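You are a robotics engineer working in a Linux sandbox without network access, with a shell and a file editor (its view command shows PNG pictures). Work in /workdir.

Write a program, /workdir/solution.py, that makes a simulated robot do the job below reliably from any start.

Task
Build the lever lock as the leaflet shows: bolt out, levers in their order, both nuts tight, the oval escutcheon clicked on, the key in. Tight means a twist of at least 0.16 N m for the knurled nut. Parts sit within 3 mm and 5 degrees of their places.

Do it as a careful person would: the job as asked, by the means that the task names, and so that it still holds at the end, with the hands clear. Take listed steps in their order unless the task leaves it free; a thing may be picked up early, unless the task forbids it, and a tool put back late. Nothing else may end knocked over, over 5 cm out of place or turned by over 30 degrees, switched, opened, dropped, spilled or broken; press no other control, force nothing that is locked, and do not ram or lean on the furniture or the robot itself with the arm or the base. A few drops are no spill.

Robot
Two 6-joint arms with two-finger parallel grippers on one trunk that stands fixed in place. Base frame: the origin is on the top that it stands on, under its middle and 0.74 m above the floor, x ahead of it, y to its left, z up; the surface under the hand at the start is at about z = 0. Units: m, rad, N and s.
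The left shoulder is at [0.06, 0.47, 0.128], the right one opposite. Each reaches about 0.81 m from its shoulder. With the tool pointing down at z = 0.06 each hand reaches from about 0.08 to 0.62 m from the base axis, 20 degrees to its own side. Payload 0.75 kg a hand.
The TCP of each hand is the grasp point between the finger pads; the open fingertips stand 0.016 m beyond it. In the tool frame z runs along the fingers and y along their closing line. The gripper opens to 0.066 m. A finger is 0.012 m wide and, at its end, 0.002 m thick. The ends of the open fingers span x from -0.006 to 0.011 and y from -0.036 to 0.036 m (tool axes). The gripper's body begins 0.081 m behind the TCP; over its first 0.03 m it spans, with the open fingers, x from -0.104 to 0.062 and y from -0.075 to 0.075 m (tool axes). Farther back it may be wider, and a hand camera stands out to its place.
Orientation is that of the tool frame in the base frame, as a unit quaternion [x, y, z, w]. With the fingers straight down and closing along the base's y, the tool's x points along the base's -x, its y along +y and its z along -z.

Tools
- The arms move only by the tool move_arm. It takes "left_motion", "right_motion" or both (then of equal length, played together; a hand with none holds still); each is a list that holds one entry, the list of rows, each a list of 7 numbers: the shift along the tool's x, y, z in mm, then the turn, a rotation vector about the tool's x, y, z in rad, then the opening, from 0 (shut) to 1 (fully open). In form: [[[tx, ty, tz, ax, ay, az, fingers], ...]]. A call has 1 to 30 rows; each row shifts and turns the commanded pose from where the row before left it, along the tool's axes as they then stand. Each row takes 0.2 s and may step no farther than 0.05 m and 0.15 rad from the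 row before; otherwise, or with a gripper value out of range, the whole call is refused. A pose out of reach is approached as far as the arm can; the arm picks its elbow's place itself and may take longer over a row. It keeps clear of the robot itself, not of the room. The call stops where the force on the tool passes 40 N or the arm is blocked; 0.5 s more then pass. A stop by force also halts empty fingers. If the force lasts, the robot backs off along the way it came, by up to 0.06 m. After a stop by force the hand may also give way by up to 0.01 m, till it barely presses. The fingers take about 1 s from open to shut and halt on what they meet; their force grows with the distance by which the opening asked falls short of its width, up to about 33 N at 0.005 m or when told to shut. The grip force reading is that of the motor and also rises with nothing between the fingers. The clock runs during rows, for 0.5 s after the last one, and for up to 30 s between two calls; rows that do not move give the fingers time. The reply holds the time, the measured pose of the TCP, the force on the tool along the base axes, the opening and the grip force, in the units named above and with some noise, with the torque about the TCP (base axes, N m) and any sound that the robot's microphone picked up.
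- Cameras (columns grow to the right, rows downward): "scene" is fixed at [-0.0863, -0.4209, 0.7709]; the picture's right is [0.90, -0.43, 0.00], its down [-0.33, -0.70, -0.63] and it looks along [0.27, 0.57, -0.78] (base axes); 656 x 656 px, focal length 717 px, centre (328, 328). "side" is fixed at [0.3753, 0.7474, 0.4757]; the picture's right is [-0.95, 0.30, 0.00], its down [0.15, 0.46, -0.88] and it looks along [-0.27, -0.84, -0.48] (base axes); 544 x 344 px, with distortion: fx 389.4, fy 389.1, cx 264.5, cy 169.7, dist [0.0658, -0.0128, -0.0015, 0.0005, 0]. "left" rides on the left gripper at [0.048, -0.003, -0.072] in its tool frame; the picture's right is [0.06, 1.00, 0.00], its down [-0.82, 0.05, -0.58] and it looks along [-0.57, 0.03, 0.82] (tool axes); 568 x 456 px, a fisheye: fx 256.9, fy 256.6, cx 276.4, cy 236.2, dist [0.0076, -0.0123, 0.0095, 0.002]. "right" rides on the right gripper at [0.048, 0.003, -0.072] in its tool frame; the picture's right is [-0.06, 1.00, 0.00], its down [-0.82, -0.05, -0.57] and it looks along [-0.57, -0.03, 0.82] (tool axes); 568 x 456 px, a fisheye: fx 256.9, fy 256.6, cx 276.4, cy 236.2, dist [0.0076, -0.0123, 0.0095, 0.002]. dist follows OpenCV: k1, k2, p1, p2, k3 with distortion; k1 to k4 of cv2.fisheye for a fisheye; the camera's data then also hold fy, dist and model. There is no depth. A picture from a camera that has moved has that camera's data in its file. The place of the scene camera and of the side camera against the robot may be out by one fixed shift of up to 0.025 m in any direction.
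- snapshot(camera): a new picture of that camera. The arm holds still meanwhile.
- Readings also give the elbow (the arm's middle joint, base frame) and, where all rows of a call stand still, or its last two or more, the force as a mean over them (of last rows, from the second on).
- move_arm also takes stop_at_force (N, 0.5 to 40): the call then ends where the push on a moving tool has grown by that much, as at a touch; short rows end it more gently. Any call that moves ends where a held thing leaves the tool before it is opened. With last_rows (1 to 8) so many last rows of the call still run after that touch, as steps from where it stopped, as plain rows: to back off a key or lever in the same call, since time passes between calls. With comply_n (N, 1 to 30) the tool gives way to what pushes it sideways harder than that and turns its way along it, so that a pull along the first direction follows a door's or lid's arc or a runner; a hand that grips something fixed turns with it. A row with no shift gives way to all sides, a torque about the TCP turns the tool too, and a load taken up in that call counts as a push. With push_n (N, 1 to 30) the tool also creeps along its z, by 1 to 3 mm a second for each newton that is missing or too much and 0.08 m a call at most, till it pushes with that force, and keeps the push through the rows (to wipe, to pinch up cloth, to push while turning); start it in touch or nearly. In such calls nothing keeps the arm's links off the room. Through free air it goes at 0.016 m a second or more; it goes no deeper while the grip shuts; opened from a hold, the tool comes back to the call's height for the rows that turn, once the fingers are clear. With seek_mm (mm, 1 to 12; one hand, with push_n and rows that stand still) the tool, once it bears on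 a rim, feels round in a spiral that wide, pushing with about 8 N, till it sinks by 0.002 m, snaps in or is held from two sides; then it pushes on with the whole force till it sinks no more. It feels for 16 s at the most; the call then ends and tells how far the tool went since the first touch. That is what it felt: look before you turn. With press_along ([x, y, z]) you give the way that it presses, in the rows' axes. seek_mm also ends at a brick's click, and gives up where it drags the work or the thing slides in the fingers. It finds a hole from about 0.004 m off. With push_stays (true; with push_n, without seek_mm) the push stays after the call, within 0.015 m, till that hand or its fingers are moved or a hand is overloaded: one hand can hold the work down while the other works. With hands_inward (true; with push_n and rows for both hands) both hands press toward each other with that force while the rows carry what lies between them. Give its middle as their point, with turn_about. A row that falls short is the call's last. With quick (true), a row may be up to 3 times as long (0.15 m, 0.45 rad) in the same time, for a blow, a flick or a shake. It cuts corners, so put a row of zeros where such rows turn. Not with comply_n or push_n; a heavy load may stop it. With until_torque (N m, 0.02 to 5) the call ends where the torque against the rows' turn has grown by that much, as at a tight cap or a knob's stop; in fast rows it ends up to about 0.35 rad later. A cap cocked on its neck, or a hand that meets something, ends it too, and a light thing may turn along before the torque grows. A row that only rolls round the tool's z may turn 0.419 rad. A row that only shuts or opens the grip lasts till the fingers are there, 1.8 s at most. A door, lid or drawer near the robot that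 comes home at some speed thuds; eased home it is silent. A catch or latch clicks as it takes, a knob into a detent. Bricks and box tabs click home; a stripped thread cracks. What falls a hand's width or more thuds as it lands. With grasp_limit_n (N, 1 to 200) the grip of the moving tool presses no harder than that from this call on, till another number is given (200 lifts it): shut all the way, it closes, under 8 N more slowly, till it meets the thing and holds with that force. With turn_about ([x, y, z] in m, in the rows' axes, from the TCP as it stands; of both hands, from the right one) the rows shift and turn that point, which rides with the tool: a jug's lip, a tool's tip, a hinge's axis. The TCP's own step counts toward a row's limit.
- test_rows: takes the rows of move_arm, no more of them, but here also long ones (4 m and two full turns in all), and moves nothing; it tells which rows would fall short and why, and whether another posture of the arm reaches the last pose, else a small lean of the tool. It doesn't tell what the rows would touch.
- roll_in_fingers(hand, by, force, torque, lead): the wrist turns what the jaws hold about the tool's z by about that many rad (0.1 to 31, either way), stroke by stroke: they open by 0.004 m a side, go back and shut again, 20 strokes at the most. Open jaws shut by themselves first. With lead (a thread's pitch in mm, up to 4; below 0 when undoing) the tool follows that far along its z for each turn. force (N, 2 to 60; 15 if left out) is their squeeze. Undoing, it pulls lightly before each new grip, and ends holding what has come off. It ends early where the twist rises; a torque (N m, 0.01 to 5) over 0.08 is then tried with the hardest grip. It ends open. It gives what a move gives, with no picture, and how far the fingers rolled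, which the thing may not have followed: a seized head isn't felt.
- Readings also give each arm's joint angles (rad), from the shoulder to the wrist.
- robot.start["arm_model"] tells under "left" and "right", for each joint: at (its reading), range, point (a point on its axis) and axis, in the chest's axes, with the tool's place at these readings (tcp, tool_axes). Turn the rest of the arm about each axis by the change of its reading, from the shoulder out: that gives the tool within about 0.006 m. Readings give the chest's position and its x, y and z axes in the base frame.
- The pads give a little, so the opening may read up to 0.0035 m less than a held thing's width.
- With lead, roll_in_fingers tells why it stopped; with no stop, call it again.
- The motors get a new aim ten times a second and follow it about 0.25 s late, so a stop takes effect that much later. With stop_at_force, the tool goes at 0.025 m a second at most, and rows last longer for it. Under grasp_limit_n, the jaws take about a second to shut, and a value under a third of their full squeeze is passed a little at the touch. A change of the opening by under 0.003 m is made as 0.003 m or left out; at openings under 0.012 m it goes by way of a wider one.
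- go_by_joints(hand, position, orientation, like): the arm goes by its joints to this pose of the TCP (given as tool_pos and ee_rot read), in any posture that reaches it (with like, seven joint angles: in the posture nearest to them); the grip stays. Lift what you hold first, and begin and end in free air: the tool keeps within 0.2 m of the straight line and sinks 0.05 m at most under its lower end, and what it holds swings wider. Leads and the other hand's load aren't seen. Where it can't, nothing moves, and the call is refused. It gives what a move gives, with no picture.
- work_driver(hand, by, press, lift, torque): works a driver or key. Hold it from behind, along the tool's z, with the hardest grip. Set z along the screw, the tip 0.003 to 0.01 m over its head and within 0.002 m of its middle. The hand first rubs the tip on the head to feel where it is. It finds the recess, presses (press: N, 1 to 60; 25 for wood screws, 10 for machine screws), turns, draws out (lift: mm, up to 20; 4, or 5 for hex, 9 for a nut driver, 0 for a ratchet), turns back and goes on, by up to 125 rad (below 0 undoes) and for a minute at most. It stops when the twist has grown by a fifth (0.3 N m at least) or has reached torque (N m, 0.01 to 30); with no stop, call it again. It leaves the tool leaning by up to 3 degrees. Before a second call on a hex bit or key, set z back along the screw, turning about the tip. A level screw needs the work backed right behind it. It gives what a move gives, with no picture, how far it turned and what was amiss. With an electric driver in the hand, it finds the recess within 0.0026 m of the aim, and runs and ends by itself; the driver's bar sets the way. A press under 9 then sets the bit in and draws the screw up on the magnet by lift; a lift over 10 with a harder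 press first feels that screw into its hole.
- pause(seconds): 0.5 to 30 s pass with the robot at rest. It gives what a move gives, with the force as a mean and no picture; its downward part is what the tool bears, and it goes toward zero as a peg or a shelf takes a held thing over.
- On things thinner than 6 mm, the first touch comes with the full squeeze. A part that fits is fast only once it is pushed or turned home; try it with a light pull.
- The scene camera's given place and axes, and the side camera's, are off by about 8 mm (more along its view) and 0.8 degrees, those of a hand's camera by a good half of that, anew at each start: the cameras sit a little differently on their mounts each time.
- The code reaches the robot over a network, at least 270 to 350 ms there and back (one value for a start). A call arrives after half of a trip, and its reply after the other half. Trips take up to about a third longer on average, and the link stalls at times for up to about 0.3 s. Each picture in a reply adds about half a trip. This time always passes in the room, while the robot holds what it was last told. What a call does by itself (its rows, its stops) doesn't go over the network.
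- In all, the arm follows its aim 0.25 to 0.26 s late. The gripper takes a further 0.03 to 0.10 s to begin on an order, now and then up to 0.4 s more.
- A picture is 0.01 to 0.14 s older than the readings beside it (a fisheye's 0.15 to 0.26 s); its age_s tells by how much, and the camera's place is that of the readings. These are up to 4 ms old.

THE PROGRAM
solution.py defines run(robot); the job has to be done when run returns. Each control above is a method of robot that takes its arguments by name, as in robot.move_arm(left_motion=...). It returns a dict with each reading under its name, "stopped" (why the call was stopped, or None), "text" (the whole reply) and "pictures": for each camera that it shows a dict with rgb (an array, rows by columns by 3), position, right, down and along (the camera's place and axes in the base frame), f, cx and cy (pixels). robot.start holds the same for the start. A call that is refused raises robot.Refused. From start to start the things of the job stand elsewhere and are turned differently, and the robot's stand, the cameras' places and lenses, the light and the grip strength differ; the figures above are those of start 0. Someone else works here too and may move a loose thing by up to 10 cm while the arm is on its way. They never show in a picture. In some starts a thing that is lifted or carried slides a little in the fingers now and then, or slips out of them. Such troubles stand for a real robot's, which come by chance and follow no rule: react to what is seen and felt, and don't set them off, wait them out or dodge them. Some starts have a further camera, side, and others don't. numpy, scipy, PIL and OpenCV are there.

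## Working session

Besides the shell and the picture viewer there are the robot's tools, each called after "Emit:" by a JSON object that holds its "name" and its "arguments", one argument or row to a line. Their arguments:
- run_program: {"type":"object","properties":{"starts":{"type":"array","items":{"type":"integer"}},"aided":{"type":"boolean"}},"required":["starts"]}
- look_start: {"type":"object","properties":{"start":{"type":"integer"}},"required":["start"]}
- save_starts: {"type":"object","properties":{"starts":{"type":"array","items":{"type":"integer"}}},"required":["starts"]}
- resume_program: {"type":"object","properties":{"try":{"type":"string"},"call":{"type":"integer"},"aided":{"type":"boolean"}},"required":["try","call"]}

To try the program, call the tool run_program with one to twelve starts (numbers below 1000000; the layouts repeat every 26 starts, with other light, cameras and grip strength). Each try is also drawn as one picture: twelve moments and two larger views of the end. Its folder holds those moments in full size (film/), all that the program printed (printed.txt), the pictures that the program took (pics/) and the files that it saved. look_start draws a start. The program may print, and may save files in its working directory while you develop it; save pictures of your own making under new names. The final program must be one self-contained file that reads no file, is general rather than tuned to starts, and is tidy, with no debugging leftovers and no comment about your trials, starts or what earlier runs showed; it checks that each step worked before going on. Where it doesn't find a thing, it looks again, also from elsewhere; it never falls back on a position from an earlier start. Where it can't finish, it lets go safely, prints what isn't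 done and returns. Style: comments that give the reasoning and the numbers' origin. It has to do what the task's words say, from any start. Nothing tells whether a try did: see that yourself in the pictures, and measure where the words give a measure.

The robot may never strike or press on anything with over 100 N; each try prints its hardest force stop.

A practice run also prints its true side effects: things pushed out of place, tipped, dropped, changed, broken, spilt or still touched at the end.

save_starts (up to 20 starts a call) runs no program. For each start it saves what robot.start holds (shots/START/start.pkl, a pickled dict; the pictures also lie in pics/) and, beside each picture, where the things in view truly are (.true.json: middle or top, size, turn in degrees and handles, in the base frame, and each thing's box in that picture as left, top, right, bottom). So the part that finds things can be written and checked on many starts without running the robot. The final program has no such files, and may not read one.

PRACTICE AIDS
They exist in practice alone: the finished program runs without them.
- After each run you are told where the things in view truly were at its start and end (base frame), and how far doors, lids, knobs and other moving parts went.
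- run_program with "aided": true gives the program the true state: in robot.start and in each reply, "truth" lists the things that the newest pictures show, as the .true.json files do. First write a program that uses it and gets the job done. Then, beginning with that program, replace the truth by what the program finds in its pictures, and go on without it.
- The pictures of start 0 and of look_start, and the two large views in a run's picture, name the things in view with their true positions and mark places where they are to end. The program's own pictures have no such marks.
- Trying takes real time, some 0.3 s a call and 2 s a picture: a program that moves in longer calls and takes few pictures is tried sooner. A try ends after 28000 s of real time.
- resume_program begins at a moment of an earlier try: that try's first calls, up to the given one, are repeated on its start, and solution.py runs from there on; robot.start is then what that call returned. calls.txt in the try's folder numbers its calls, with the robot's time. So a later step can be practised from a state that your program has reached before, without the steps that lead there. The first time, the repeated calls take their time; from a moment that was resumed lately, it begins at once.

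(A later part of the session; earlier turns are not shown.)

Emit:
{"name": "run_program", "arguments": {
  "starts": [0,2,3,4,5,6,10,11,12,15,16,21],
  "aided": true
}}

```text
start 0: the program ran to its end; ended at 1636 s after 408 calls; force stops 0; side effects: none; picture: runs/020_start0/film.png
truly, at the start (base frame, m): lock bolt middle [0.361, -0.003, 0.019], turned 99.0 degrees; red-tipped lever middle [0.278, 0.226, 0.023], turned -90.0 degrees; white-tipped lever middle [0.131, 0.226, 0.023], turned -90.0 degrees; blue-tipped lever middle [0.204, 0.331, 0.023], turned -90.0 degrees; black-tipped lever middle [0.277, 0.331, 0.023], turned -90.0 degrees; green-tipped lever middle [0.13, 0.331, 0.023], turned -90.0 degrees; purple-tipped lever middle [0.203, 0.226, 0.023], turned -90.0 degrees; spring comb middle [0.333, 0.146, 0.022], turned -177.0 degrees; ward block middle [0.086, 0.117, 0.02], turned -167.0 degrees; lock cap middle [0.206, -0.07, 0.019], turned -90.0 degrees; six-lever key middle [0.133, -0.17, 0.054], turned -90.0 degrees; knurled nut middle [0.237, -0.252, 0.007], turned 69.0 degrees; knurled nut middle [0.21, -0.272, 0.007], turned 146.0 degrees; oval escutcheon middle [0.105, -0.055, 0.024], turned 0.0 degrees; lock leaflet middle [0.508, 0.077, 0.133], turned -87.0 degrees; lever lock case middle [0.211, 0.08, 0.03], turned -90.0 degrees
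truly, at the end (base frame, m): lock bolt middle [0.369, 0.0, 0.013], turned 90.0 degrees; red-tipped lever middle [0.277, 0.226, 0.023], turned -90.0 degrees; white-tipped lever middle [0.13, 0.226, 0.023], turned -90.0 degrees; blue-tipped lever middle [0.204, 0.331, 0.023], turned -90.0 degrees; black-tipped lever middle [0.276, 0.331, 0.023], turned -90.0 degrees; green-tipped lever middle [0.13, 0.331, 0.023], turned -90.0 degrees; purple-tipped lever middle [0.203, 0.226, 0.023], turned -90.0 degrees; spring comb middle [0.333, 0.146, 0.022], turned -177.0 degrees; ward block middle [0.086, 0.117, 0.02], turned -167.0 degrees; lock cap middle [0.21, 0.081, 0.042], turned -90.0 degrees; six-lever key middle [0.155, -0.008, 0.015], turned -106.0 degrees; knurled nut middle [0.237, -0.252, 0.007], turned 69.0 degrees; knurled nut middle [0.252, 0.13, 0.044], turned 43.0 degrees; oval escutcheon middle [0.194, 0.089, 0.05], turned 91.0 degrees; lever lock case middle [0.211, 0.081, 0.03], turned -90.0 degrees; lock kit board middle [0.205, 0.08, 0.019], turned -90.0 degrees
[154] Trouble: the key is not where it was
[165] Trouble: the key is not where it was
[175] Trouble: the key is not where it was
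[281] Trouble: the key does not go in
^^^^^^^^^^^^^^^^^^^^
  File "solution.py", line 2049, in g
    r=f(*a,**k)
  File "solution.py", line 1720, in check_place
    view = scene.look(arm)
  File "solution.py", line 2049, in g
    r=f(*a,**k)
  File "solution.py", line 1383, in look
    view = arm.place(arm.snapshot())
                     ~~~~~~~~~~~~^^
  File "solution.py", line 969, in snapshot
    return View(self.robot.snapshot(camera=self.hand)["pictures"][self.hand])
                ~~~~~~~~~~~~~~~~~~~^^^^^^^^^^^^^^^^^^
  File "solution.py", line 2019, in call
    if t-CTX['t0']>CTX.get('budget',6000): raise RuntimeError('budget')
                                           ^^^^^^^^^^^^^^^^^^^^^^^^^^^^
RuntimeError: budget

calls 408 secs 2702

start 2: the program ran to its end; ended at 1455 s after 343 calls; force stops 0; side effects: none; picture: runs/020_start2/film.png
truly, at the start (base frame, m): lock bolt middle [0.355, -0.003, 0.025], turned -90.0 degrees; red-tipped lever middle [0.328, 0.276, 0.023], turned -90.0 degrees; white-tipped lever middle [0.181, 0.276, 0.023], turned -90.0 degrees; blue-tipped lever middle [0.254, 0.381, 0.023], turned -90.0 degrees; black-tipped lever middle [0.327, 0.381, 0.023], turned -90.0 degrees; green-tipped lever middle [0.18, 0.381, 0.023], turned -90.0 degrees; purple-tipped lever middle [0.253, 0.276, 0.023], turned -90.0 degrees; spring comb middle [0.414, -0.037, 0.004], turned 25.0 degrees; ward block middle [0.17, 0.071, 0.02], turned 102.0 degrees; lock cap middle [0.256, -0.02, 0.019], turned -90.0 degrees; six-lever key middle [0.183, -0.12, 0.054], turned -90.0 degrees; knurled nut middle [0.363, -0.134, 0.019], turned -123.0 degrees; knurled nut middle [0.283, -0.178, 0.012], turned 159.0 degrees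; oval escutcheon middle [0.155, -0.005, 0.024], turned 0.0 degrees; lever lock case middle [0.261, 0.13, 0.03], turned -90.0 degrees; lock kit board middle [0.255, 0.13, 0.019], turned -90.0 degrees
truly, at the end (base frame, m): lock bolt middle [0.355, -0.003, 0.025], turned -90.0 degrees; red-tipped lever middle [0.328, 0.276, 0.023], turned -90.0 degrees; white-tipped lever middle [0.181, 0.276, 0.023], turned -90.0 degrees; blue-tipped lever middle [0.254, 0.381, 0.023], turned -90.0 degrees; black-tipped lever middle [0.327, 0.381, 0.023], turned -90.0 degrees; green-tipped lever middle [0.18, 0.381, 0.023], turned -90.0 degrees; purple-tipped lever middle [0.253, 0.276, 0.023], turned -90.0 degrees; spring comb middle [0.414, -0.037, 0.004], turned 25.0 degrees; ward block middle [0.17, 0.071, 0.02], turned 102.0 degrees; lock cap middle [0.262, 0.13, 0.042], turned -90.0 degrees; six-lever key middle [0.251, 0.137, 0.057], turned -90.0 degrees; knurled nut middle [0.303, 0.179, 0.044], turned -170.0 degrees; knurled nut middle [0.228, 0.082, 0.044], turned 117.0 degrees; oval escutcheon middle [0.246, 0.138, 0.05], turned -90.0 degrees; lever lock case middle [0.262, 0.13, 0.03], turned -90.0 degrees; lock kit board middle [0.255, 0.13, 0.019], turned -90.0 degrees
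[301] Trouble: the nut does not go in
in screw_down
    found = scene.track(nut, [scene.look(arm)], shift(z=-sunk) @ on_stud, ON_ITS_PINS, 8)
                              ~~~~~~~~~~^^^^^
  File "solution.py", line 2049, in g
    r=f(*a,**k)
  File "solution.py", line 1383, in look
    view = arm.place(arm.snapshot())
                     ~~~~~~~~~~~~^^
  File "solution.py", line 969, in snapshot
    return View(self.robot.snapshot(camera=self.hand)["pictures"][self.hand])
                ~~~~~~~~~~~~~~~~~~~^^^^^^^^^^^^^^^^^^
  File "solution.py", line 2019, in call
    if t-CTX['t0']>CTX.get('budget',6000): raise RuntimeError('budget')
                                           ^^^^^^^^^^^^^^^^^^^^^^^^^^^^
RuntimeError: budget

calls 343 secs 2775

start 3: the program did not end by itself; ended at 56 s after 19 calls; force stops 0; side effects: none; picture: runs/020_start3/film.png
truly, at the start (base frame, m): lock bolt middle [0.382, 0.005, 0.025], turned 104.0 degrees; red-tipped lever middle [0.328, 0.276, 0.023], turned -90.0 degrees; white-tipped lever middle [0.181, 0.276, 0.023], turned -90.0 degrees; blue-tipped lever middle [0.254, 0.381, 0.023], turned -90.0 degrees; black-tipped lever middle [0.327, 0.381, 0.023], turned -90.0 degrees; green-tipped lever middle [0.18, 0.381, 0.023], turned -90.0 degrees; purple-tipped lever middle [0.253, 0.276, 0.023], turned -90.0 degrees; spring comb middle [0.402, 0.095, 0.017], turned 173.0 degrees; ward block middle [0.148, 0.157, 0.02], turned 153.0 degrees; lock cap middle [0.256, -0.02, 0.019], turned -90.0 degrees; six-lever key middle [0.183, -0.12, 0.054], turned -90.0 degrees; knurled nut middle [0.342, -0.157, 0.019], turned 50.0 degrees; knurled nut middle [0.249, -0.213, 0.007], turned 103.0 degrees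; oval escutcheon middle [0.155, -0.005, 0.024], turned 0.0 degrees; lever lock case middle [0.261, 0.13, 0.03], turned -90.0 degrees; lock kit board middle [0.255, 0.13, 0.019], turned -90.0 degrees
truly, at the end (base frame, m): lock bolt middle [0.382, 0.005, 0.025], turned 104.0 degrees; red-tipped lever middle [0.328, 0.276, 0.023], turned -90.0 degrees; white-tipped lever middle [0.181, 0.276, 0.023], turned -90.0 degrees; blue-tipped lever middle [0.254, 0.381, 0.023], turned -90.0 degrees; black-tipped lever middle [0.327, 0.381, 0.023], turned -90.0 degrees; green-tipped lever middle [0.18, 0.381, 0.023], turned -90.0 degrees; purple-tipped lever middle [0.253, 0.276, 0.023], turned -90.0 degrees; spring comb middle [0.402, 0.095, 0.017], turned 173.0 degrees; ward block middle [0.148, 0.157, 0.02], turned 153.0 degrees; lock cap middle [0.256, -0.02, 0.019], turned -90.0 degrees; six-lever key middle [0.183, -0.12, 0.054], turned -90.0 degrees; knurled nut middle [0.342, -0.157, 0.019], turned 50.0 degrees; knurled nut middle [0.249, -0.213, 0.007], turned 103.0 degrees; oval escutcheon middle [0.155, -0.005, 0.024], turned 0.0 degrees; lever lock case middle [0.261, 0.13, 0.03], turned -90.0 degrees; lock kit board middle [0.255, 0.13, 0.019], turned -90.0 degrees

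start 4: the program ran to its end; ended at 1575 s after 329 calls; force stops 0; side effects: none; picture: runs/020_start4/film.png
truly, at the start (base frame, m): lock bolt middle [0.406, -0.014, 0.018], turned -89.0 degrees; red-tipped lever middle [0.328, 0.276, 0.023], turned -90.0 degrees; white-tipped lever middle [0.181, 0.276, 0.023], turned -90.0 degrees; blue-tipped lever middle [0.254, 0.381, 0.023], turned -90.0 degrees; black-tipped lever middle [0.327, 0.381, 0.023], turned -90.0 degrees; green-tipped lever middle [0.18, 0.381, 0.023], turned -90.0 degrees; purple-tipped lever middle [0.253, 0.276, 0.023], turned -90.0 degrees; spring comb middle [0.403, 0.345, 0.01], turned -94.0 degrees; ward block middle [0.106, 0.325, 0.015], turned -144.0 degrees; lock cap middle [0.258, -0.013, 0.019], turned 88.0 degrees; six-lever key middle [0.183, -0.12, 0.054], turned -90.0 degrees; knurled nut middle [0.274, -0.203, 0.007], turned 25.0 degrees; knurled nut middle [0.421, -0.136, 0.007], turned -28.0 degrees; oval escutcheon middle [0.155, -0.005, 0.024], turned 0.0 degrees; lever lock case middle [0.261, 0.13, 0.03], turned -90.0 degrees; lock kit board middle [0.255, 0.13, 0.019], turned -90.0 degrees
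truly, at the end (base frame, m): lock bolt middle [0.406, -0.014, 0.018], turned -91.0 degrees; red-tipped lever middle [0.328, 0.276, 0.023], turned -90.0 degrees; white-tipped lever middle [0.181, 0.276, 0.023], turned -90.0 degrees; blue-tipped lever middle [0.254, 0.381, 0.023], turned -90.0 degrees; black-tipped lever middle [0.327, 0.381, 0.023], turned -90.0 degrees; green-tipped lever middle [0.18, 0.381, 0.023], turned -90.0 degrees; purple-tipped lever middle [0.253, 0.276, 0.023], turned -90.0 degrees; spring comb middle [0.403, 0.345, 0.01], turned -94.0 degrees; ward block middle [0.105, 0.325, 0.015], turned -145.0 degrees; lock cap middle [0.261, 0.129, 0.042], turned -90.0 degrees; six-lever key middle [0.249, 0.137, 0.057], turned -90.0 degrees; knurled nut middle [0.227, 0.081, 0.044], turned -20.0 degrees; knurled nut middle [0.302, 0.179, 0.044], turned -122.0 degrees; oval escutcheon middle [0.244, 0.137, 0.05], turned -90.0 degrees; lever lock case middle [0.261, 0.129, 0.03], turned -90.0 degrees; lock kit board middle [0.255, 0.13, 0.019], turned -90.0 degrees
in screw_down
    found = scene.track(nut, [scene.look(arm)], shift(z=-sunk) @ on_stud, ON_ITS_PINS, 8)
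                              ~~~~~~~~~~^^^^^
  File "solution.py", line 2049, in g
    r=f(*a,**k)
  File "solution.py", line 1383, in look
    view = arm.place(arm.snapshot())
                     ~~~~~~~~~~~~^^
  File "solution.py", line 969, in snapshot
    return View(self.robot.snapshot(camera=self.hand)["pictures"][self.hand])
                ~~~~~~~~~~~~~~~~~~~^^^^^^^^^^^^^^^^^^
  File "solution.py", line 2019, in call
    if t-CTX['t0']>CTX.get('budget',6000): raise RuntimeError('budget')
                                           ^^^^^^^^^^^^^^^^^^^^^^^^^^^^
RuntimeError: budget

calls 329 secs 2700

start 5: the program ran to its end; ended at 1320 s after 337 calls; force stops 0; side effects: ll key is still touched; picture: runs/020_start5/film.png
truly, at the start (base frame, m): lock bolt middle [0.395, 0.037, 0.024], turned 131.0 degrees; red-tipped lever middle [0.327, 0.276, 0.023], turned -90.0 degrees; white-tipped lever middle [0.18, 0.276, 0.023], turned -90.0 degrees; blue-tipped lever middle [0.254, 0.381, 0.023], turned -90.0 degrees; black-tipped lever middle [0.326, 0.381, 0.023], turned -90.0 degrees; green-tipped lever middle [0.18, 0.381, 0.023], turned -90.0 degrees; purple-tipped lever middle [0.253, 0.276, 0.023], turned -90.0 degrees; spring comb middle [0.412, 0.299, 0.004], turned 45.0 degrees; ward block middle [0.17, -0.078, 0.02], turned -85.0 degrees; lock cap middle [0.256, -0.02, 0.019], turned -90.0 degrees; six-lever key middle [0.183, -0.12, 0.054], turned -90.0 degrees; knurled nut middle [0.304, -0.19, 0.011], turned 180.0 degrees; knurled nut middle [0.416, -0.128, 0.007], turned 162.0 degrees; oval escutcheon middle [0.155, -0.005, 0.024], turned 0.0 degrees; lever lock case middle [0.261, 0.13, 0.03], turned -90.0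 degrees; lock kit board middle [0.255, 0.13, 0.019], turned -90.0 degrees
truly, at the end (base frame, m): lock bolt middle [0.397, 0.037, 0.024], turned 132.0 degrees; red-tipped lever middle [0.328, 0.276, 0.023], turned -90.0 degrees; white-tipped lever middle [0.181, 0.276, 0.023], turned -90.0 degrees; blue-tipped lever middle [0.254, 0.381, 0.023], turned -90.0 degrees; black-tipped lever middle [0.327, 0.381, 0.023], turned -90.0 degrees; green-tipped lever middle [0.18, 0.381, 0.023], turned -90.0 degrees; purple-tipped lever middle [0.253, 0.276, 0.023], turned -90.0 degrees; spring comb middle [0.412, 0.299, 0.004], turned 45.0 degrees; ward block middle [0.17, -0.078, 0.02], turned -85.0 degrees; lock cap middle [0.261, 0.128, 0.042], turned -90.0 degrees; six-lever key middle [0.199, -0.122, 0.064], turned -90.0 degrees; knurled nut middle [0.304, -0.19, 0.011], turned 180.0 degrees; knurled nut middle [0.303, 0.178, 0.044], turned -124.0 degrees; oval escutcheon middle [0.245, 0.136, 0.05], turned 89.0 degrees; lever lock case middle [0.262, 0.129, 0.03], turned -90.0 degrees; lock kit board middle [0.255, 0.13, 0.019], turned -90.0 degrees
[103] Trouble: the cap does not go in
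[333] Trouble: the key cannot be seated as it is held
_follow(arm,path,*a,**k); T=arm.tool_at(path[-1]); A=arm.tool
                                            ~~~~~~~^^^^^^^^^^^^^^^^^
  File "solution.py", line 923, in follow
    done = self.play([self.q + self.slack, *ahead, ahead[-1], path[-1]], **options)
  File "solution.py", line 903, in play
    reply = self.read(self.robot.move_arm(**{self.hand + "_motion": [rows[i:i + 30]]}, **options))
                      ~~~~~~~~~~~~~~~~~~~^^^^^^^^^^^^^^^^^^^^^^^^^^^^^^^^^^^^^^^^^^^^^^^^^^^^^^^^
  File "solution.py", line 2019, in call
    if t-CTX['t0']>CTX.get('budget',6000): raise RuntimeError('budget')
                                           ^^^^^^^^^^^^^^^^^^^^^^^^^^^^
RuntimeError: budget

calls 337 secs 2700

start 6: the program ran to its end; ended at 1613 s after 365 calls; force stops 0; side effects: none; picture: runs/020_start6/film.png
truly, at the start (base frame, m): lock bolt middle [0.351, -0.016, 0.023], turned -127.0 degrees; red-tipped lever middle [0.278, 0.226, 0.023], turned -90.0 degrees; white-tipped lever middle [0.131, 0.226, 0.023], turned -90.0 degrees; blue-tipped lever middle [0.204, 0.331, 0.023], turned -90.0 degrees; black-tipped lever middle [0.277, 0.331, 0.023], turned -90.0 degrees; green-tipped lever middle [0.13, 0.331, 0.023], turned -90.0 degrees; purple-tipped lever middle [0.203, 0.226, 0.023], turned -90.0 degrees; spring comb middle [0.329, 0.294, 0.022], turned 86.0 degrees; ward block middle [0.113, 0.097, 0.02], turned 100.0 degrees; lock cap middle [0.206, -0.07, 0.019], turned -90.0 degrees; six-lever key middle [0.133, -0.17, 0.054], turned -90.0 degrees; knurled nut middle [0.203, -0.238, 0.011], turned 178.0 degrees; knurled nut middle [0.231, -0.277, 0.007], turned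 -114.0 degrees; oval escutcheon middle [0.105, -0.055, 0.024], turned 0.0 degrees; lock leaflet middle [0.528, 0.106, 0.133], turned -88.0 degrees; lever lock case middle [0.211, 0.08, 0.03], turned -90.0 degrees
truly, at the end (base frame, m): lock bolt middle [0.352, -0.016, 0.023], turned -126.0 degrees; red-tipped lever middle [0.278, 0.226, 0.023], turned -90.0 degrees; white-tipped lever middle [0.131, 0.226, 0.023], turned -90.0 degrees; blue-tipped lever middle [0.204, 0.331, 0.023], turned -90.0 degrees; black-tipped lever middle [0.277, 0.331, 0.023], turned -90.0 degrees; green-tipped lever middle [0.13, 0.331, 0.023], turned -90.0 degrees; purple-tipped lever middle [0.203, 0.226, 0.023], turned -90.0 degrees; spring comb middle [0.329, 0.294, 0.022], turned 86.0 degrees; ward block middle [0.113, 0.097, 0.02], turned 100.0 degrees; lock cap middle [0.211, 0.08, 0.042], turned -90.0 degrees; six-lever key middle [0.179, -0.183, 0.015], turned -49.0 degrees; knurled nut middle [0.177, 0.031, 0.044], turned -108.0 degrees; knurled nut middle [0.252, 0.128, 0.044], turned 127.0 degrees; oval escutcheon middle [0.195, 0.088, 0.05], turned 89.0 degrees; lever lock case middle [0.211, 0.079, 0.03], turned -90.0 degrees; lock kit board middle [0.205, 0.08, 0.019], turned -90.0 degrees
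[177] Trouble: the key is not where it was
[220] Trouble: the key cannot be seated as it is held
[246] Trouble: no way to take the key
[250] Trouble: no way to take the key
[254] Trouble: no way to take the key
[258] Trouble: no way to take the key
[305] Trouble: the left hand was stopped on its way
[357] Trouble: the nut does not come tight
_follow(arm,path,*a,**k); T=arm.tool_at(path[-1]); A=arm.tool
                                            ~~~~~~~^^^^^^^^^^^^^^^^^
  File "solution.py", line 923, in follow
    done = self.play([self.q + self.slack, *ahead, ahead[-1], path[-1]], **options)
  File "solution.py", line 903, in play
    reply = self.read(self.robot.move_arm(**{self.hand + "_motion": [rows[i:i + 30]]}, **options))
                      ~~~~~~~~~~~~~~~~~~~^^^^^^^^^^^^^^^^^^^^^^^^^^^^^^^^^^^^^^^^^^^^^^^^^^^^^^^^
  File "solution.py", line 2019, in call
    if t-CTX['t0']>CTX.get('budget',6000): raise RuntimeError('budget')
                                           ^^^^^^^^^^^^^^^^^^^^^^^^^^^^
RuntimeError: budget

calls 365 secs 2700

start 10: the program ran to its end; ended at 1552 s after 376 calls; force stops 1, the hardest at 45 N; side effects: none; picture: runs/020_start10/film.png
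truly, at the start (base frame, m): lock bolt middle [0.365, 0.014, 0.02], turned -110.0 degrees; red-tipped lever middle [0.278, 0.226, 0.023], turned -90.0 degrees; white-tipped lever middle [0.131, 0.226, 0.023], turned -90.0 degrees; blue-tipped lever middle [0.204, 0.331, 0.023], turned -90.0 degrees; black-tipped lever middle [0.277, 0.331, 0.023], turned -90.0 degrees; green-tipped lever middle [0.13, 0.331, 0.023], turned -90.0 degrees; purple-tipped lever middle [0.203, 0.226, 0.023], turned -90.0 degrees; spring comb middle [0.356, -0.09, 0.011], turned 45.0 degrees; ward block middle [0.086, -0.172, 0.02], turned 91.0 degrees; lock cap middle [0.206, -0.07, 0.019], turned -90.0 degrees; six-lever key middle [0.133, -0.17, 0.054], turned -90.0 degrees; knurled nut middle [0.228, -0.245, 0.007], turned 41.0 degrees; knurled nut middle [0.24, -0.272, 0.007], turned 118.0 degrees; oval escutcheon middle [0.105, -0.055, 0.024], turned 0.0 degrees; lever lock case middle [0.211, 0.08, 0.03], turned -90.0 degrees; lock kit board middle [0.205, 0.08, 0.019], turned -90.0 degrees
truly, at the end (base frame, m): lock bolt middle [0.367, 0.014, 0.02], turned -108.0 degrees; red-tipped lever middle [0.278, 0.226, 0.023], turned -90.0 degrees; white-tipped lever middle [0.131, 0.226, 0.023], turned -90.0 degrees; blue-tipped lever middle [0.204, 0.331, 0.023], turned -90.0 degrees; black-tipped lever middle [0.277, 0.331, 0.023], turned -90.0 degrees; green-tipped lever middle [0.13, 0.331, 0.023], turned -90.0 degrees; purple-tipped lever middle [0.203, 0.226, 0.023], turned -90.0 degrees; spring comb middle [0.358, -0.09, 0.01], turned 46.0 degrees; ward block middle [0.086, -0.171, 0.02], turned 91.0 degrees; lock cap middle [0.211, 0.08, 0.042], turned -90.0 degrees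; six-lever key middle [0.202, 0.111, 0.051], turned -37.0 degrees; knurled nut middle [0.204, -0.064, 0.023], turned 89.0 degrees; knurled nut middle [0.253, 0.13, 0.044], turned -83.0 degrees; oval escutcheon middle [0.105, -0.055, 0.024], turned 0.0 degrees; lever lock case middle [0.212, 0.081, 0.03], turned -90.0 degrees; lock kit board middle [0.205, 0.08, 0.019], turned -90.0 degrees
[105] Trouble: no clear way for the left hand
[109] Trouble: no way to take the escutcheon
[113] Trouble: no way to take the escutcheon
[117] Trouble: no way to take the escutcheon
[121] Trouble: no way to take the escutcheon
[125] Trouble: no way to take the escutcheon
[135] Trouble: the key is not where it was
[146] Trouble: the key is not where it was
[262] Trouble: the key is not down in its place
[280] Trouble: the left hand was stopped
[338] Trouble: the key is not where it was
[345] Trouble: the key is not where it was
_follow(arm,path,*a,**k); T=arm.tool_at(path[-1]); A=arm.tool
                                            ~~~~~~~^^^^^^^^^^^^^^^^^
  File "solution.py", line 923, in follow
    done = self.play([self.q + self.slack, *ahead, ahead[-1], path[-1]], **options)
  File "solution.py", line 903, in play
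    reply = self.read(self.robot.move_arm(**{self.hand + "_motion": [rows[i:i + 30]]}, **options))
                      ~~~~~~~~~~~~~~~~~~~^^^^^^^^^^^^^^^^^^^^^^^^^^^^^^^^^^^^^^^^^^^^^^^^^^^^^^^^
  File "solution.py", line 2019, in call
    if t-CTX['t0']>CTX.get('budget',6000): raise RuntimeError('budget')
                                           ^^^^^^^^^^^^^^^^^^^^^^^^^^^^
RuntimeError: budget

calls 376 secs 2716

start 11: the program ran to its end; ended at 1571 s after 392 calls; force stops 0; side effects: ll nut0 is still touched; picture: runs/020_start11/film.png
truly, at the start (base frame, m): lock bolt middle [0.305, -0.053, 0.025], turned -90.0 degrees; red-tipped lever middle [0.278, 0.226, 0.023], turned -90.0 degrees; white-tipped lever middle [0.131, 0.226, 0.023], turned -90.0 degrees; blue-tipped lever middle [0.204, 0.331, 0.023], turned -90.0 degrees; black-tipped lever middle [0.277, 0.331, 0.023], turned -90.0 degrees; green-tipped lever middle [0.13, 0.331, 0.023], turned -90.0 degrees; purple-tipped lever middle [0.203, 0.226, 0.023], turned -90.0 degrees; spring comb middle [0.382, 0.078, 0.01], turned 44.0 degrees; ward block middle [0.113, 0.106, 0.02], turned 74.0 degrees; lock cap middle [0.206, -0.07, 0.019], turned -90.0 degrees; six-lever key middle [0.133, -0.17, 0.054], turned -90.0 degrees; knurled nut middle [0.201, -0.184, 0.019], turned -3.0 degrees; knurled nut middle [0.316, -0.162, 0.019], turned -146.0 degrees; oval escutcheon middle [0.105, -0.055, 0.024], turned 0.0 degrees; lock leaflet middle [0.524, 0.044, 0.133], turned -90.0 degrees; lever lock case middle [0.211, 0.08, 0.03], turned -90.0 degrees
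truly, at the end (base frame, m): lock bolt middle [0.305, -0.052, 0.025], turned -90.0 degrees; red-tipped lever middle [0.278, 0.226, 0.023], turned -90.0 degrees; white-tipped lever middle [0.131, 0.226, 0.023], turned -90.0 degrees; blue-tipped lever middle [0.204, 0.331, 0.023], turned -90.0 degrees; black-tipped lever middle [0.277, 0.331, 0.023], turned -90.0 degrees; green-tipped lever middle [0.13, 0.331, 0.023], turned -90.0 degrees; purple-tipped lever middle [0.203, 0.226, 0.023], turned -90.0 degrees; spring comb middle [0.382, 0.078, 0.01], turned 44.0 degrees; ward block middle [0.113, 0.106, 0.02], turned 74.0 degrees; lock cap middle [0.211, 0.079, 0.042], turned -90.0 degrees; six-lever key middle [0.204, 0.105, 0.053], turned -43.0 degrees; knurled nut middle [0.178, 0.03, 0.055], turned 127.0 degrees; knurled nut middle [0.253, 0.129, 0.044], turned -106.0 degrees; oval escutcheon middle [0.195, 0.088, 0.05], turned -90.0 degrees; lever lock case middle [0.211, 0.08, 0.03], turned -90.0 degrees; lock kit board middle [0.205, 0.08, 0.019], turned -90.0 degrees
[22] Trouble: the cap is not where it was
[176] Trouble: the key is not where it was
[189] Trouble: the key is not where it was
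[197] Trouble: the key is not where it was
[303] Trouble: the key is not down in its place
[315] Trouble: the key is not where it was
[329] Trouble: the key is not where it was
_follow(arm,path,*a,**k); T=arm.tool_at(path[-1]); A=arm.tool
                                            ~~~~~~~^^^^^^^^^^^^^^^^^
  File "solution.py", line 923, in follow
    done = self.play([self.q + self.slack, *ahead, ahead[-1], path[-1]], **options)
  File "solution.py", line 903, in play
    reply = self.read(self.robot.move_arm(**{self.hand + "_motion": [rows[i:i + 30]]}, **options))
                      ~~~~~~~~~~~~~~~~~~~^^^^^^^^^^^^^^^^^^^^^^^^^^^^^^^^^^^^^^^^^^^^^^^^^^^^^^^^
  File "solution.py", line 2019, in call
    if t-CTX['t0']>CTX.get('budget',6000): raise RuntimeError('budget')
                                           ^^^^^^^^^^^^^^^^^^^^^^^^^^^^
RuntimeError: budget

calls 392 secs 2704

start 12: the program ran to its end; ended at 1412 s after 332 calls; force stops 0; side effects: none; picture: runs/020_start12/film.png
truly, at the start (base frame, m): lock bolt middle [0.38, -0.044, 0.025], turned 57.0 degrees; red-tipped lever middle [0.328, 0.276, 0.023], turned -90.0 degrees; white-tipped lever middle [0.181, 0.276, 0.023], turned -90.0 degrees; blue-tipped lever middle [0.254, 0.381, 0.023], turned -90.0 degrees; black-tipped lever middle [0.327, 0.381, 0.023], turned -90.0 degrees; green-tipped lever middle [0.18, 0.381, 0.023], turned -90.0 degrees; purple-tipped lever middle [0.253, 0.276, 0.023], turned -90.0 degrees; spring comb middle [0.369, 0.177, 0.022], turned -70.0 degrees; ward block middle [0.165, -0.077, 0.02], turned -115.0 degrees; lock cap middle [0.256, -0.02, 0.019], turned -90.0 degrees; six-lever key middle [0.183, -0.12, 0.054], turned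 -90.0 degrees; knurled nut middle [0.378, -0.139, 0.019], turned -102.0 degrees; knurled nut middle [0.296, -0.166, 0.019], turned -29.0 degrees; oval escutcheon middle [0.155, -0.005, 0.024], turned 0.0 degrees; lever lock case middle [0.261, 0.13, 0.03], turned -90.0 degrees; lock kit board middle [0.255, 0.13, 0.019], turned -90.0 degrees
truly, at the end (base frame, m): lock bolt middle [0.38, -0.044, 0.025], turned 57.0 degrees; red-tipped lever middle [0.328, 0.276, 0.023], turned -90.0 degrees; white-tipped lever middle [0.181, 0.276, 0.023], turned -90.0 degrees; blue-tipped lever middle [0.254, 0.381, 0.023], turned -90.0 degrees; black-tipped lever middle [0.327, 0.381, 0.023], turned -90.0 degrees; green-tipped lever middle [0.18, 0.381, 0.023], turned -90.0 degrees; purple-tipped lever middle [0.253, 0.276, 0.023], turned -90.0 degrees; spring comb middle [0.369, 0.177, 0.022], turned -70.0 degrees; ward block middle [0.165, -0.077, 0.02], turned -115.0 degrees; lock cap middle [0.262, 0.13, 0.042], turned -90.0 degrees; six-lever key middle [0.251, 0.138, 0.057], turned -117.0 degrees; knurled nut middle [0.302, 0.179, 0.044], turned -147.0 degrees; knurled nut middle [0.228, 0.082, 0.044], turned 162.0 degrees; oval escutcheon middle [0.245, 0.138, 0.05], turned 90.0 degrees; lock leaflet middle [0.555, 0.199, 0.133], turned -93.0 degrees; lever lock case middle [0.261, 0.13, 0.03], turned -90.0 degrees
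[332] BAD []
calls 332 secs 2572

start 15: the program ran to its end; ended at 1415 s after 370 calls; force stops 0; side effects: none; picture: runs/020_start15/film.png
truly, at the start (base frame, m): lock bolt middle [0.389, -0.067, 0.026], turned -165.0 degrees; red-tipped lever middle [0.327, 0.276, 0.023], turned -90.0 degrees; white-tipped lever middle [0.18, 0.276, 0.023], turned -90.0 degrees; blue-tipped lever middle [0.254, 0.381, 0.023], turned -90.0 degrees; black-tipped lever middle [0.327, 0.381, 0.023], turned -90.0 degrees; green-tipped lever middle [0.18, 0.381, 0.023], turned -90.0 degrees; purple-tipped lever middle [0.253, 0.276, 0.023], turned -90.0 degrees; spring comb middle [0.377, 0.23, 0.022], turned 138.0 degrees; ward block middle [0.124, 0.33, 0.02], turned -172.0 degrees; lock cap middle [0.256, -0.02, 0.019], turned -90.0 degrees; six-lever key middle [0.183, -0.12, 0.054], turned -90.0 degrees; knurled nut middle [0.372, -0.142, 0.019], turned -96.0 degrees; knurled nut middle [0.241, -0.18, 0.011], turned 165.0 degrees; oval escutcheon middle [0.155, -0.005, 0.024], turned 0.0 degrees; lever lock case middle [0.261, 0.13, 0.03], turned -90.0 degrees; lock kit board middle [0.255, 0.13, 0.019], turned -90.0 degrees
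truly, at the end (base frame, m): lock bolt middle [0.391, -0.067, 0.025], turned -165.0 degrees; red-tipped lever middle [0.328, 0.276, 0.023], turned -90.0 degrees; white-tipped lever middle [0.181, 0.276, 0.023], turned -90.0 degrees; blue-tipped lever middle [0.255, 0.381, 0.023], turned -90.0 degrees; black-tipped lever middle [0.327, 0.381, 0.023], turned -90.0 degrees; green-tipped lever middle [0.18, 0.381, 0.023], turned -90.0 degrees; purple-tipped lever middle [0.254, 0.276, 0.023], turned -90.0 degrees; spring comb middle [0.377, 0.23, 0.022], turned 138.0 degrees; ward block middle [0.124, 0.33, 0.02], turned -172.0 degrees; lock cap middle [0.262, 0.13, 0.042], turned -90.0 degrees; six-lever key middle [0.25, 0.138, 0.057], turned -90.0 degrees; knurled nut middle [0.303, 0.179, 0.044], turned 132.0 degrees; knurled nut middle [0.227, 0.082, 0.047], turned 32.0 degrees; oval escutcheon middle [0.245, 0.138, 0.05], turned -90.0 degrees; lever lock case middle [0.261, 0.13, 0.03], turned -90.0 degrees; lock kit board middle [0.255, 0.13, 0.019], turned -90.0 degrees
[183] Trouble: the nut does not go in
[276] Trouble: the key is not where it was
[288] Trouble: the key is not where it was
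in screw_down
    found = scene.track(nut, [scene.look(arm)], shift(z=-sunk) @ on_stud, ON_ITS_PINS, 8)
                              ~~~~~~~~~~^^^^^
  File "solution.py", line 2049, in g
    r=f(*a,**k)
  File "solution.py", line 1383, in look
    view = arm.place(arm.snapshot())
                     ~~~~~~~~~~~~^^
  File "solution.py", line 969, in snapshot
    return View(self.robot.snapshot(camera=self.hand)["pictures"][self.hand])
                ~~~~~~~~~~~~~~~~~~~^^^^^^^^^^^^^^^^^^
  File "solution.py", line 2019, in call
    if t-CTX['t0']>CTX.get('budget',6000): raise RuntimeError('budget')
                                           ^^^^^^^^^^^^^^^^^^^^^^^^^^^^
RuntimeError: budget

calls 370 secs 2735

start 16: the program ran to its end; ended at 1179 s after 242 calls; force stops 0; side effects: none; picture: runs/020_start16/film.png
truly, at the start (base frame, m): lock bolt middle [0.423, 0.011, 0.013], turned 108.0 degrees; red-tipped lever middle [0.328, 0.276, 0.023], turned -90.0 degrees; white-tipped lever middle [0.181, 0.276, 0.023], turned -90.0 degrees; blue-tipped lever middle [0.254, 0.381, 0.023], turned -90.0 degrees; black-tipped lever middle [0.327, 0.381, 0.023], turned -90.0 degrees; green-tipped lever middle [0.18, 0.381, 0.023], turned -90.0 degrees; purple-tipped lever middle [0.253, 0.276, 0.023], turned -90.0 degrees; spring comb middle [0.386, 0.25, 0.022], turned -162.0 degrees; ward block middle [0.148, 0.078, 0.02], turned -111.0 degrees; lock cap middle [0.268, -0.051, 0.019], turned -2.0 degrees; six-lever key middle [0.183, -0.12, 0.054], turned -90.0 degrees; knurled nut middle [0.424, -0.122, 0.007], turned 152.0 degrees; knurled nut middle [0.376, -0.127, 0.019], turned 52.0 degrees; oval escutcheon middle [0.155, -0.005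, 0.024], turned 0.0 degrees; lever lock case middle [0.261, 0.13, 0.03], turned -90.0 degrees; lock kit board middle [0.255, 0.13, 0.019], turned -90.0 degrees
truly, at the end (base frame, m): lock bolt middle [0.423, 0.011, 0.013], turned 108.0 degrees; red-tipped lever middle [0.327, 0.276, 0.023], turned -90.0 degrees; white-tipped lever middle [0.18, 0.276, 0.023], turned -90.0 degrees; blue-tipped lever middle [0.254, 0.381, 0.023], turned -90.0 degrees; black-tipped lever middle [0.326, 0.381, 0.023], turned -90.0 degrees; green-tipped lever middle [0.18, 0.381, 0.023], turned -90.0 degrees; purple-tipped lever middle [0.253, 0.276, 0.023], turned -90.0 degrees; spring comb middle [0.386, 0.25, 0.022], turned -161.0 degrees; ward block middle [0.148, 0.078, 0.02], turned -111.0 degrees; lock cap middle [0.26, 0.131, 0.042], turned -90.0 degrees; six-lever key middle [0.249, 0.139, 0.057], turned -104.0 degrees; knurled nut middle [0.302, 0.18, 0.044], turned 125.0 degrees; knurled nut middle [0.227, 0.083, 0.044], turned 60.0 degrees; oval escutcheon middle [0.244, 0.139, 0.05], turned -90.0 degrees; lever lock case middle [0.261, 0.131, 0.03], turned -90.0 degrees; lock kit board middle [0.255, 0.13, 0.019], turned -90.0 degrees
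[242] BAD []
calls 242 secs 2117

start 21: the program ran to its end; ended at 1461 s after 373 calls; force stops 0; side effects: ll nut0 is still touched; picture: runs/020_start21/film.png
truly, at the start (base frame, m): lock bolt middle [0.43, 0.084, 0.013], turned 85.0 degrees; red-tipped lever middle [0.328, 0.276, 0.023], turned -90.0 degrees; white-tipped lever middle [0.181, 0.276, 0.023], turned -90.0 degrees; blue-tipped lever middle [0.254, 0.381, 0.023], turned -90.0 degrees; black-tipped lever middle [0.327, 0.381, 0.023], turned -90.0 degrees; green-tipped lever middle [0.18, 0.381, 0.023], turned -90.0 degrees; purple-tipped lever middle [0.253, 0.276, 0.023], turned -90.0 degrees; spring comb middle [0.427, 0.336, 0.01], turned 44.0 degrees; ward block middle [0.112, -0.066, 0.017], turned -175.0 degrees; lock cap middle [0.256, -0.02, 0.019], turned -90.0 degrees; six-lever key middle [0.183, -0.12, 0.054], turned -90.0 degrees; knurled nut middle [0.412, -0.148, 0.011], turned -98.0 degrees; knurled nut middle [0.328, -0.217, 0.007], turned -106.0 degrees; oval escutcheon middle [0.155, -0.005, 0.024], turned 0.0 degrees; lever lock case middle [0.261, 0.13, 0.03], turned -90.0 degrees; lock kit board middle [0.255, 0.13, 0.019], turned -90.0 degrees
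truly, at the end (base frame, m): lock bolt middle [0.43, 0.084, 0.013], turned 85.0 degrees; red-tipped lever middle [0.328, 0.275, 0.023], turned -90.0 degrees; white-tipped lever middle [0.181, 0.275, 0.023], turned -90.0 degrees; blue-tipped lever middle [0.254, 0.38, 0.023], turned -90.0 degrees; black-tipped lever middle [0.327, 0.38, 0.023], turned -90.0 degrees; green-tipped lever middle [0.18, 0.38, 0.023], turned -90.0 degrees; purple-tipped lever middle [0.254, 0.275, 0.023], turned -90.0 degrees; spring comb middle [0.427, 0.336, 0.01], turned 44.0 degrees; ward block middle [0.11, -0.067, 0.016], turned -179.0 degrees; lock cap middle [0.261, 0.128, 0.042], turned -90.0 degrees; six-lever key middle [0.25, 0.136, 0.057], turned -89.0 degrees; knurled nut middle [0.228, 0.078, 0.055], turned -83.0 degrees; knurled nut middle [0.303, 0.178, 0.044], turned -101.0 degrees; oval escutcheon middle [0.245, 0.136, 0.05], turned 89.0 degrees; lever lock case middle [0.262, 0.129, 0.03], turned -90.0 degrees; lock kit board middle [0.255, 0.129, 0.019], turned -90.0 degrees
[103] Trouble: the cap does not go in
[236] Trouble: the nut does not come tight
_follow(arm,path,*a,**k); T=arm.tool_at(path[-1]); A=arm.tool
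                                            ~~~~~~~^^^^^^^^^^^^^^^^^
  File "solution.py", line 923, in follow
    done = self.play([self.q + self.slack, *ahead, ahead[-1], path[-1]], **options)
  File "solution.py", line 903, in play
    reply = self.read(self.robot.move_arm(**{self.hand + "_motion": [rows[i:i + 30]]}, **options))
                      ~~~~~~~~~~~~~~~~~~~^^^^^^^^^^^^^^^^^^^^^^^^^^^^^^^^^^^^^^^^^^^^^^^^^^^^^^^^
  File "solution.py", line 2019, in call
    if t-CTX['t0']>CTX.get('budget',6000): raise RuntimeError('budget')
                                           ^^^^^^^^^^^^^^^^^^^^^^^^^^^^
RuntimeError: budget

calls 373 secs 2702
```

```bash
cd /workdir; ls -la runs/020_start3; cat runs/020_start3/printed.txt | tail; tail -3 runs/020_start3/calls.txt | cut -c1-200; free -m; nproc; cat /sys/fs/cgroup/memory.max /sys/fs/cgroup/memory.events /sys/fs/cgroup/memory.peak 2>/dev/null; df -h /workdir | tail -1; for s in 0 2 4 5 6 10 11 12 15 16 21; do echo $s $(grep "=====" runs/020_start$s/notes.txt | sed 's/=====//' | tr '\n' ' '); done
```

```text
total 1060
drwxr-xr-x  4 agent agent   4096 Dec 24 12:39 .
drwxr-xr-x 62 agent agent   4096 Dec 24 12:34 ..
-rw-r--r--  1 agent agent    351 Jan  1  1970 calls.txt
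drwxr-xr-x  2 agent agent   4096 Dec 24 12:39 film
-rw-r--r--  1 agent agent 953803 Jan  1  1970 film.png
drwxr-xr-x  2 agent agent   4096 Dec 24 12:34 pics
-rw-r--r--  1 agent agent      0 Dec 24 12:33 printed.txt
-rw-r--r--  1 agent agent 110558 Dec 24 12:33 solution.py
17 51.6 s snapshot
18 55.8 s move_arm
19 56.1 s snapshot
               total        used        free      shared  buff/cache   available
Mem:            3984         381        3152          13         682        3602
Swap:              0           0           0
2
/dev/vda        252G  5.2G   76G   7% /
0 [19] cap 454 s [48] nut 612 s [119] escutcheon 1220 s [152] key 1350 s
2 [18] cap 405 s [60] nut 818 s [121] escutcheon 1393 s [154] key 1546 s [191] nut 1686 s
4 [18] cap 168 s [48] nut 585 s [138] escutcheon 1581 s [181] key 1717 s [221] nut 1877 s
5 [18] cap 201 s [139] nut 1388 s [208] escutcheon 2025 s [246] key 2160 s
6 [21] cap 425 s [48] nut 603 s [132] escutcheon 1358 s [175] key 1521 s [260] nut 1940 s
10 [19] cap 439 s [43] nut 587 s [103] escutcheon 1173 s [127] key 1235 s [347] nut 2585 s
11 [19] cap 465 s [76] nut 787 s [142] escutcheon 1430 s [174] key 1558 s [331] nut 2417 s
12 [20] cap 440 s [62] nut 797 s [145] escutcheon 1451 s [181] key 1577 s [210] nut 1686 s
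15 [19] cap 506 s [83] nut 981 s [240] escutcheon 2119 s [272] key 2239 s [320] nut 2446 s
16 [18] cap 193 s [45] nut 566 s [109] escutcheon 1218 s [146] key 1362 s [174] nut 1482 s
21 [20] cap 404 s [144] nut 1336 s [248] escutcheon 2190 s [286] key 2330 s [318] nut 2439 s
```

```bash
cd /workdir; cat > sec.sh <<'E'
#!/bin/bash
# sec.sh run from to [grep -v pattern]
awk -v a=$2 -v b=$3 '{n=substr($1,2,length($1)-2)+0; if (n>=a && n<=b) print}' runs/$1/notes.txt | grep -v "${4:-world}" | sed 's/  */ /g' | cut -c1-${5:-170}
E
chmod +x sec.sh; ./sec.sh 020_start0 152 215 'world\|move'; echo; ./sec.sh 020_start16 146 174
```

```text
[152] track escutcheon 0.73 n120 d [ 0.03 -0.33 -1.67 0.83 -0.06 0.46] | err [ 0.5 -0.4 -2.2] yaw 179.5 tilt 0.8/0
[152] ===== key 1350 s
[152] take left 12.3 lean 30 [ 0. 3.77 82.83 110.4 110.4 -29.58] 44 None 0.3s
[152] -- pick
[154] track key 0.50 n146 d [ 1.58 -3.73 -0.99 -1.72 -1.62 0.13] | err [-0.3 -1.8 -1.4] yaw 0.3 tilt 2.4/2
[154] PRINT Trouble: the key is not where it was
[154] -- put_away
[155] grip 47.7 -> 47.8 0.1
[156] -- put_away
[156] -- find
[159] examine key at [ -79. -250. 60.] 1 [(0.62, 0), (0.6, 0), (0.46, 0), (0.21, 90)] | err [-0.8 -0.3 -0. ] yaw 5.9 tilt 0.8/2
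[159] inspect key True [ -78.8 -251.3 42. ] y6 t0
[159] take left 13.8 lean 45 [ 0. 6.97 81.42 100.84 100.84 -41.77] 44 None 0.2s
[159] -- pick
[162] track key 0.36 n150 d [ 1.92 -2.16 -1.69 -0.2 -1.69 -7.97] | err [ 0.1 -2.1 -1.8] yaw -2.1 tilt 1.7/2
[162] rating 0.46
[165] track key 0.40 n152 d [-0.15 -0.19 0.69 -0.32 -1.28 -0.25] | err [-1. -2. -1.1] yaw -2.3 tilt 1.3/2
[165] PRINT Trouble: the key is not where it was
[165] -- put_away
[166] grip 47.7 -> 47.8 0.0
[167] -- put_away
[167] -- find
[170] examine key at [ -78. -253. 58.] 1 [(0.75, 0), (0.71, 0), (0.49, 0), (0.32, 0)] | err [ 0.4 0. -0.4] yaw 1.9 tilt 0.8/2
[170] inspect key True [ -77.6 -251. 41.6] y2 t0
[170] take left 15.3 lean 30 [ 0. 3.77 82.83 110.4 110.4 -29.58] 44 None 0.6s
[170] -- pick
[173] track key 0.49 n145 d [ 0.89 -2.85 -1.47 -1.28 -1.85 -1.61] | err [-0. -1.9 -1.9] yaw 0.3 tilt 2.3/2
[173] rating 0.61
[175] track key 0.31 n151 d [ 0.57 -0.03 0.14 -0.02 -1.1 0.14] | err [-0.2 -1.9 -1.7] yaw 0.4 tilt 1.1/2
[175] PRINT Trouble: the key is not where it was
[175] -- put_away
[176] grip 47.7 -> 47.8 0.2
[177] -- put_away
[177] -- find
[180] examine key at [ -78. -253. 58.] 1 [(0.7, 1), (0.62, 1), (0.48, 0), (0.35, 0)] | err [-0.3 0.1 -0.2] yaw -0.1 tilt 1.2/2
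[180] inspect key True [ -78.3 -250.9 41.8] y-0 t0
[180] take left 15.0 lean 30 [ -0. 9.23 79.68 110.4 -110.4 29.58] 44 None 0.3s
[180] -- pick
[182] track key 0.86 n75 d [-0.7 -0.57 0.16 -0.56 0.05 1.73] | err [-1. -0. -0.1] yaw 1.6 tilt 0.6/2
[182] rating 1.08
[185] track key 0.69 n73 d [ 0.34 -0.15 0.12 -0.65 0.13 -1.53] | err [-0.6 0.3 0. ] yaw 0.1 tilt 0.7/2
[187] grip 0 -> 26.9 32.6
[189] hand key 0.58 n29 d [ 0.59 -0.02 0.16 0.06 -0.74 -0. ] seat [ -68.28 -257.8 32.52 -0.35 -0.02 0.26] | err [-1.3 0.5 -0.5] yaw 0.3 tilt 0.3/4
[189] -- lead_in
[191] hand key 0.69 n28 d [ 0.4 -0.01 0.11 0.01 -0.16 -0.04] seat [ 0.1 -0.32 45.27 -1.29 0.04 0.01] | err [-0.9 0.6 -0.7] yaw 0.0 tilt 1.3/4
[196] hand key 0.73 n28 d [ 0.02 -0. 0.04 -0.02 -0.04 0.08] seat [ 0.4 -0.58 38.57 -0.01 0.1 0.46] | err [-1.5 0.4 -0.4] yaw 0.5 tilt 0.1/3
[198] hand key 0.66 n29 d [-0.35 0.02 -0.15 0.02 0.16 -0.15] seat [ 0.75 -4.3 35.59 -0.85 -0.14 0.24] | err [-1.4 -0.7 -0.4] yaw 0.2 tilt 0.9/3
[198] -- wiggle
[201] hand key 0.71 n28 d [ 0.02 -0.01 -0.05 0.03 -0.19 -0.04] seat [-0.57 -5.05 35.31 -1.32 -0.13 -0.23] | err [-1.7 -1.1 -0.7] yaw -0.2 tilt 1.3/4
[201] -- wiggle
[204] hand key 0.72 n60 d [-0. 0.06 -0.06 0.03 0.23 -0.18] seat [-0.95 -2.66 34.84 -0.62 -0.13 -0.32] | err [-2. -0.2 -1.2] yaw -0.3 tilt 0.6/5
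[206] hand key 0.67 n38 d [-0.14 0. 0.07 -0.03 0.27 0. ] seat [-0.39 -3.88 41.89 -0.61 -0.12 0.09] | err [-2.5 -0.4 -2.1] yaw 0.1 tilt 0.6/5
[210] hand key 0.66 n29 d [ 0.23 -0.07 0.08 -0.06 -0.38 0.37] seat [ 0.93 -0.89 39.78 -0.49 -0.16 0.22] | err [-2.2 -0.5 -1.2] yaw 0.2 tilt 0.5/5
[212] hand key 0.66 n28 d [ 0.04 0. 0.01 -0.01 -0.04 0.05] seat [-0.24 -0.05 37.76 0.07 -0.07 -0.19] | err [-2.3 -0.1 -1.2] yaw 0.8 tilt 0.1/5
[214] hand key 0.57 n37 d [-0.29 -0.02 0.12 0.01 0.65 0.08] seat [ 2.93 -3.11 35.13 -0.04 -0.35 0.31] | err [-2.3 -1.1 -0.9] yaw 0.3 tilt 0.3/6
[214] -- wiggle

[146] track escutcheon 0.70 n66 d [ 0.13 0.02 -1.14 -0.18 -0.28 0.23] | err [ 0.5 -0.8 -1.6] yaw 179.2 tilt 0.3/0
[146] ===== key 1362 s
[146] take left 12.0 lean 15 [ 0. 0.32 83.37 119.27 119.27 -15.7 ] 44 None 0.3s
[146] -- pick
[147] move 265.6 miss [ 1.81 -1.24 -3.12] 0.63deg F [0.5, -4.4, 0.8] open 43.9
[148] track key 0.72 n132 d [ 1.55 -2.14 -1.31 -1. -1.73 -1.18] | err [-4.7 -0.3 -0.8] yaw -1.1 tilt 2.0/2
[148] rating 0.71
[149] move 30.5 miss [-0.19 1.12 -7.58] 0.71deg F [1.6, -5.2, -0.3] open 43.9
[150] move 7.7 miss [ 0.71 0.01 -1.53] 0.15deg F [2.2, -6.3, 0.5] open 43.9
[151] track key 0.58 n141 d [ 1.18 -1.66 -0.49 -1.19 -1.78 0.34] | err [-4.9 -1.1 -1.3] yaw -0.8 tilt 2.1/2
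[152] move 10.5 miss [ 1.4 -0.89 4.4 ] 0.43deg F [1.0, -4.1, 0.2] open 43.9
[153] move 4.7 miss [ 0.51 1.43 -1.76] 0.36deg F [0.2, 1.5, -1.3] open 43.9
[154] move 2.3 miss [ 0.2 -0.49 2.23] 0.21deg F [-0.3, -2.1, -0.4] open 43.9
[155] move 2.3 miss [ 0.17 -0.29 -1.65] 0.26deg F [0.3, -2.1, 0.1] open 43.9
[156] grip 0 -> 26.8 33.3
[157] move 40.0 miss [-0.06 1.26 3.89] 0.10deg F [-0.4, 1.9, -1.6] open 26.8
[158] hand key 0.51 n143 d [-0.39 0.12 -0.2 1.01 0.68 -0.63] seat [ -66.89 -260.27 40.14 -0.85 -1.14 0.02] | err [-5.1 -0.3 -0.9] yaw -1.0 tilt 1.4/1
[158] -- lead_in
[159] move 268.0 miss [-2.25 -0.69 0.32] 0.80deg F [-0.4, -1.5, -1.1] open 26.8
[160] hand key 0.59 n143 d [-0. 0.03 -0.1 0.09 0.02 -0.19] seat [-1.65 -0.97 43.51 -0.61 0.41 0.27] | err [ 0.8 -1.3 -2.5] yaw -0.7 tilt 0.7/1
[161] move 4.6 miss [ 0.29 1.17 -1.16] 0.12deg F [0.7, -0.6, -1.2] open 26.8
[162] move 1.7 miss [-1. 1.6 -1.59] 0.39deg F [-1.1, 0.3, -0.8] open 26.8
[163] move 2.5 miss [-0.38 0.28 -0.58] 0.29deg F [0.4, 0.5, -1.1] open 26.8
[164] hand key 0.59 n143 d [-0.17 0.02 0.2 0. 0.22 0.1 ] seat [-0.82 -0.08 38.55 -0.14 0.28 0.25] | err [ 0.6 -1.8 -1.5] yaw -0.7 tilt 0.3/0
[165] move 9.6 miss [ 0.19 -0.94 0.24] 0.17deg F [1.3, -0.4, -0.4] open 26.8
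[166] hand key 0.62 n128 d [ 0.14 -0.09 -0.2 -0.11 -0.22 -0.1 ] seat [ 0.34 -0.9 29.15 0.21 -0.03 -0.2 ] | err [ 0.5 -1.9 -1.8] yaw -1.2 tilt 0.2/0
[167] move 9.2 miss [ 0.52 -1.41 1.22] 0.28deg F [0.5, -0.2, -0.5] open 26.8
[168] hand key 0.67 n123 d [-0.04 0.06 0.03 0.06 0.08 0.05] seat [ 0.45 -1.34 21.19 -0.17 0.08 -0.07] | err [ 0.7 -2. -1.8] yaw -1.1 tilt 0.2/0
[169] move 21.2 miss [ 0.13 -1.62 0.68] 0.52deg F [-0.1, -1.5, -0.3] open 26.8
[170] hand key 0.64 n95 d [-0.04 -0.02 0.27 -0.01 -0.47 0.18] seat [ 0.37 -1.42 1.09 0.24 0.06 -0.25] | err [ 0.4 -2.6 -1.9] yaw 0.7 tilt 0.2/1
[171] grip 31 -> 30.8 0.0
[172] move 35.0 miss [ 0.75 1.5 -0.3 ] 0.27deg F [-0.2, 1.4, -0.2] open 30.8
[173] grip 66.0 -> 65.7 0.1
[173] -- check_seat
[174] track key 0.54 n104 d [ 1.5 -0.8 0.21 -0.82 -2.68 0.05] | err [ 0.5 -1.2 0.2] yaw 1.0 tilt 2.8/2
[174] ===== nut 1482 s
[174] -- find
```

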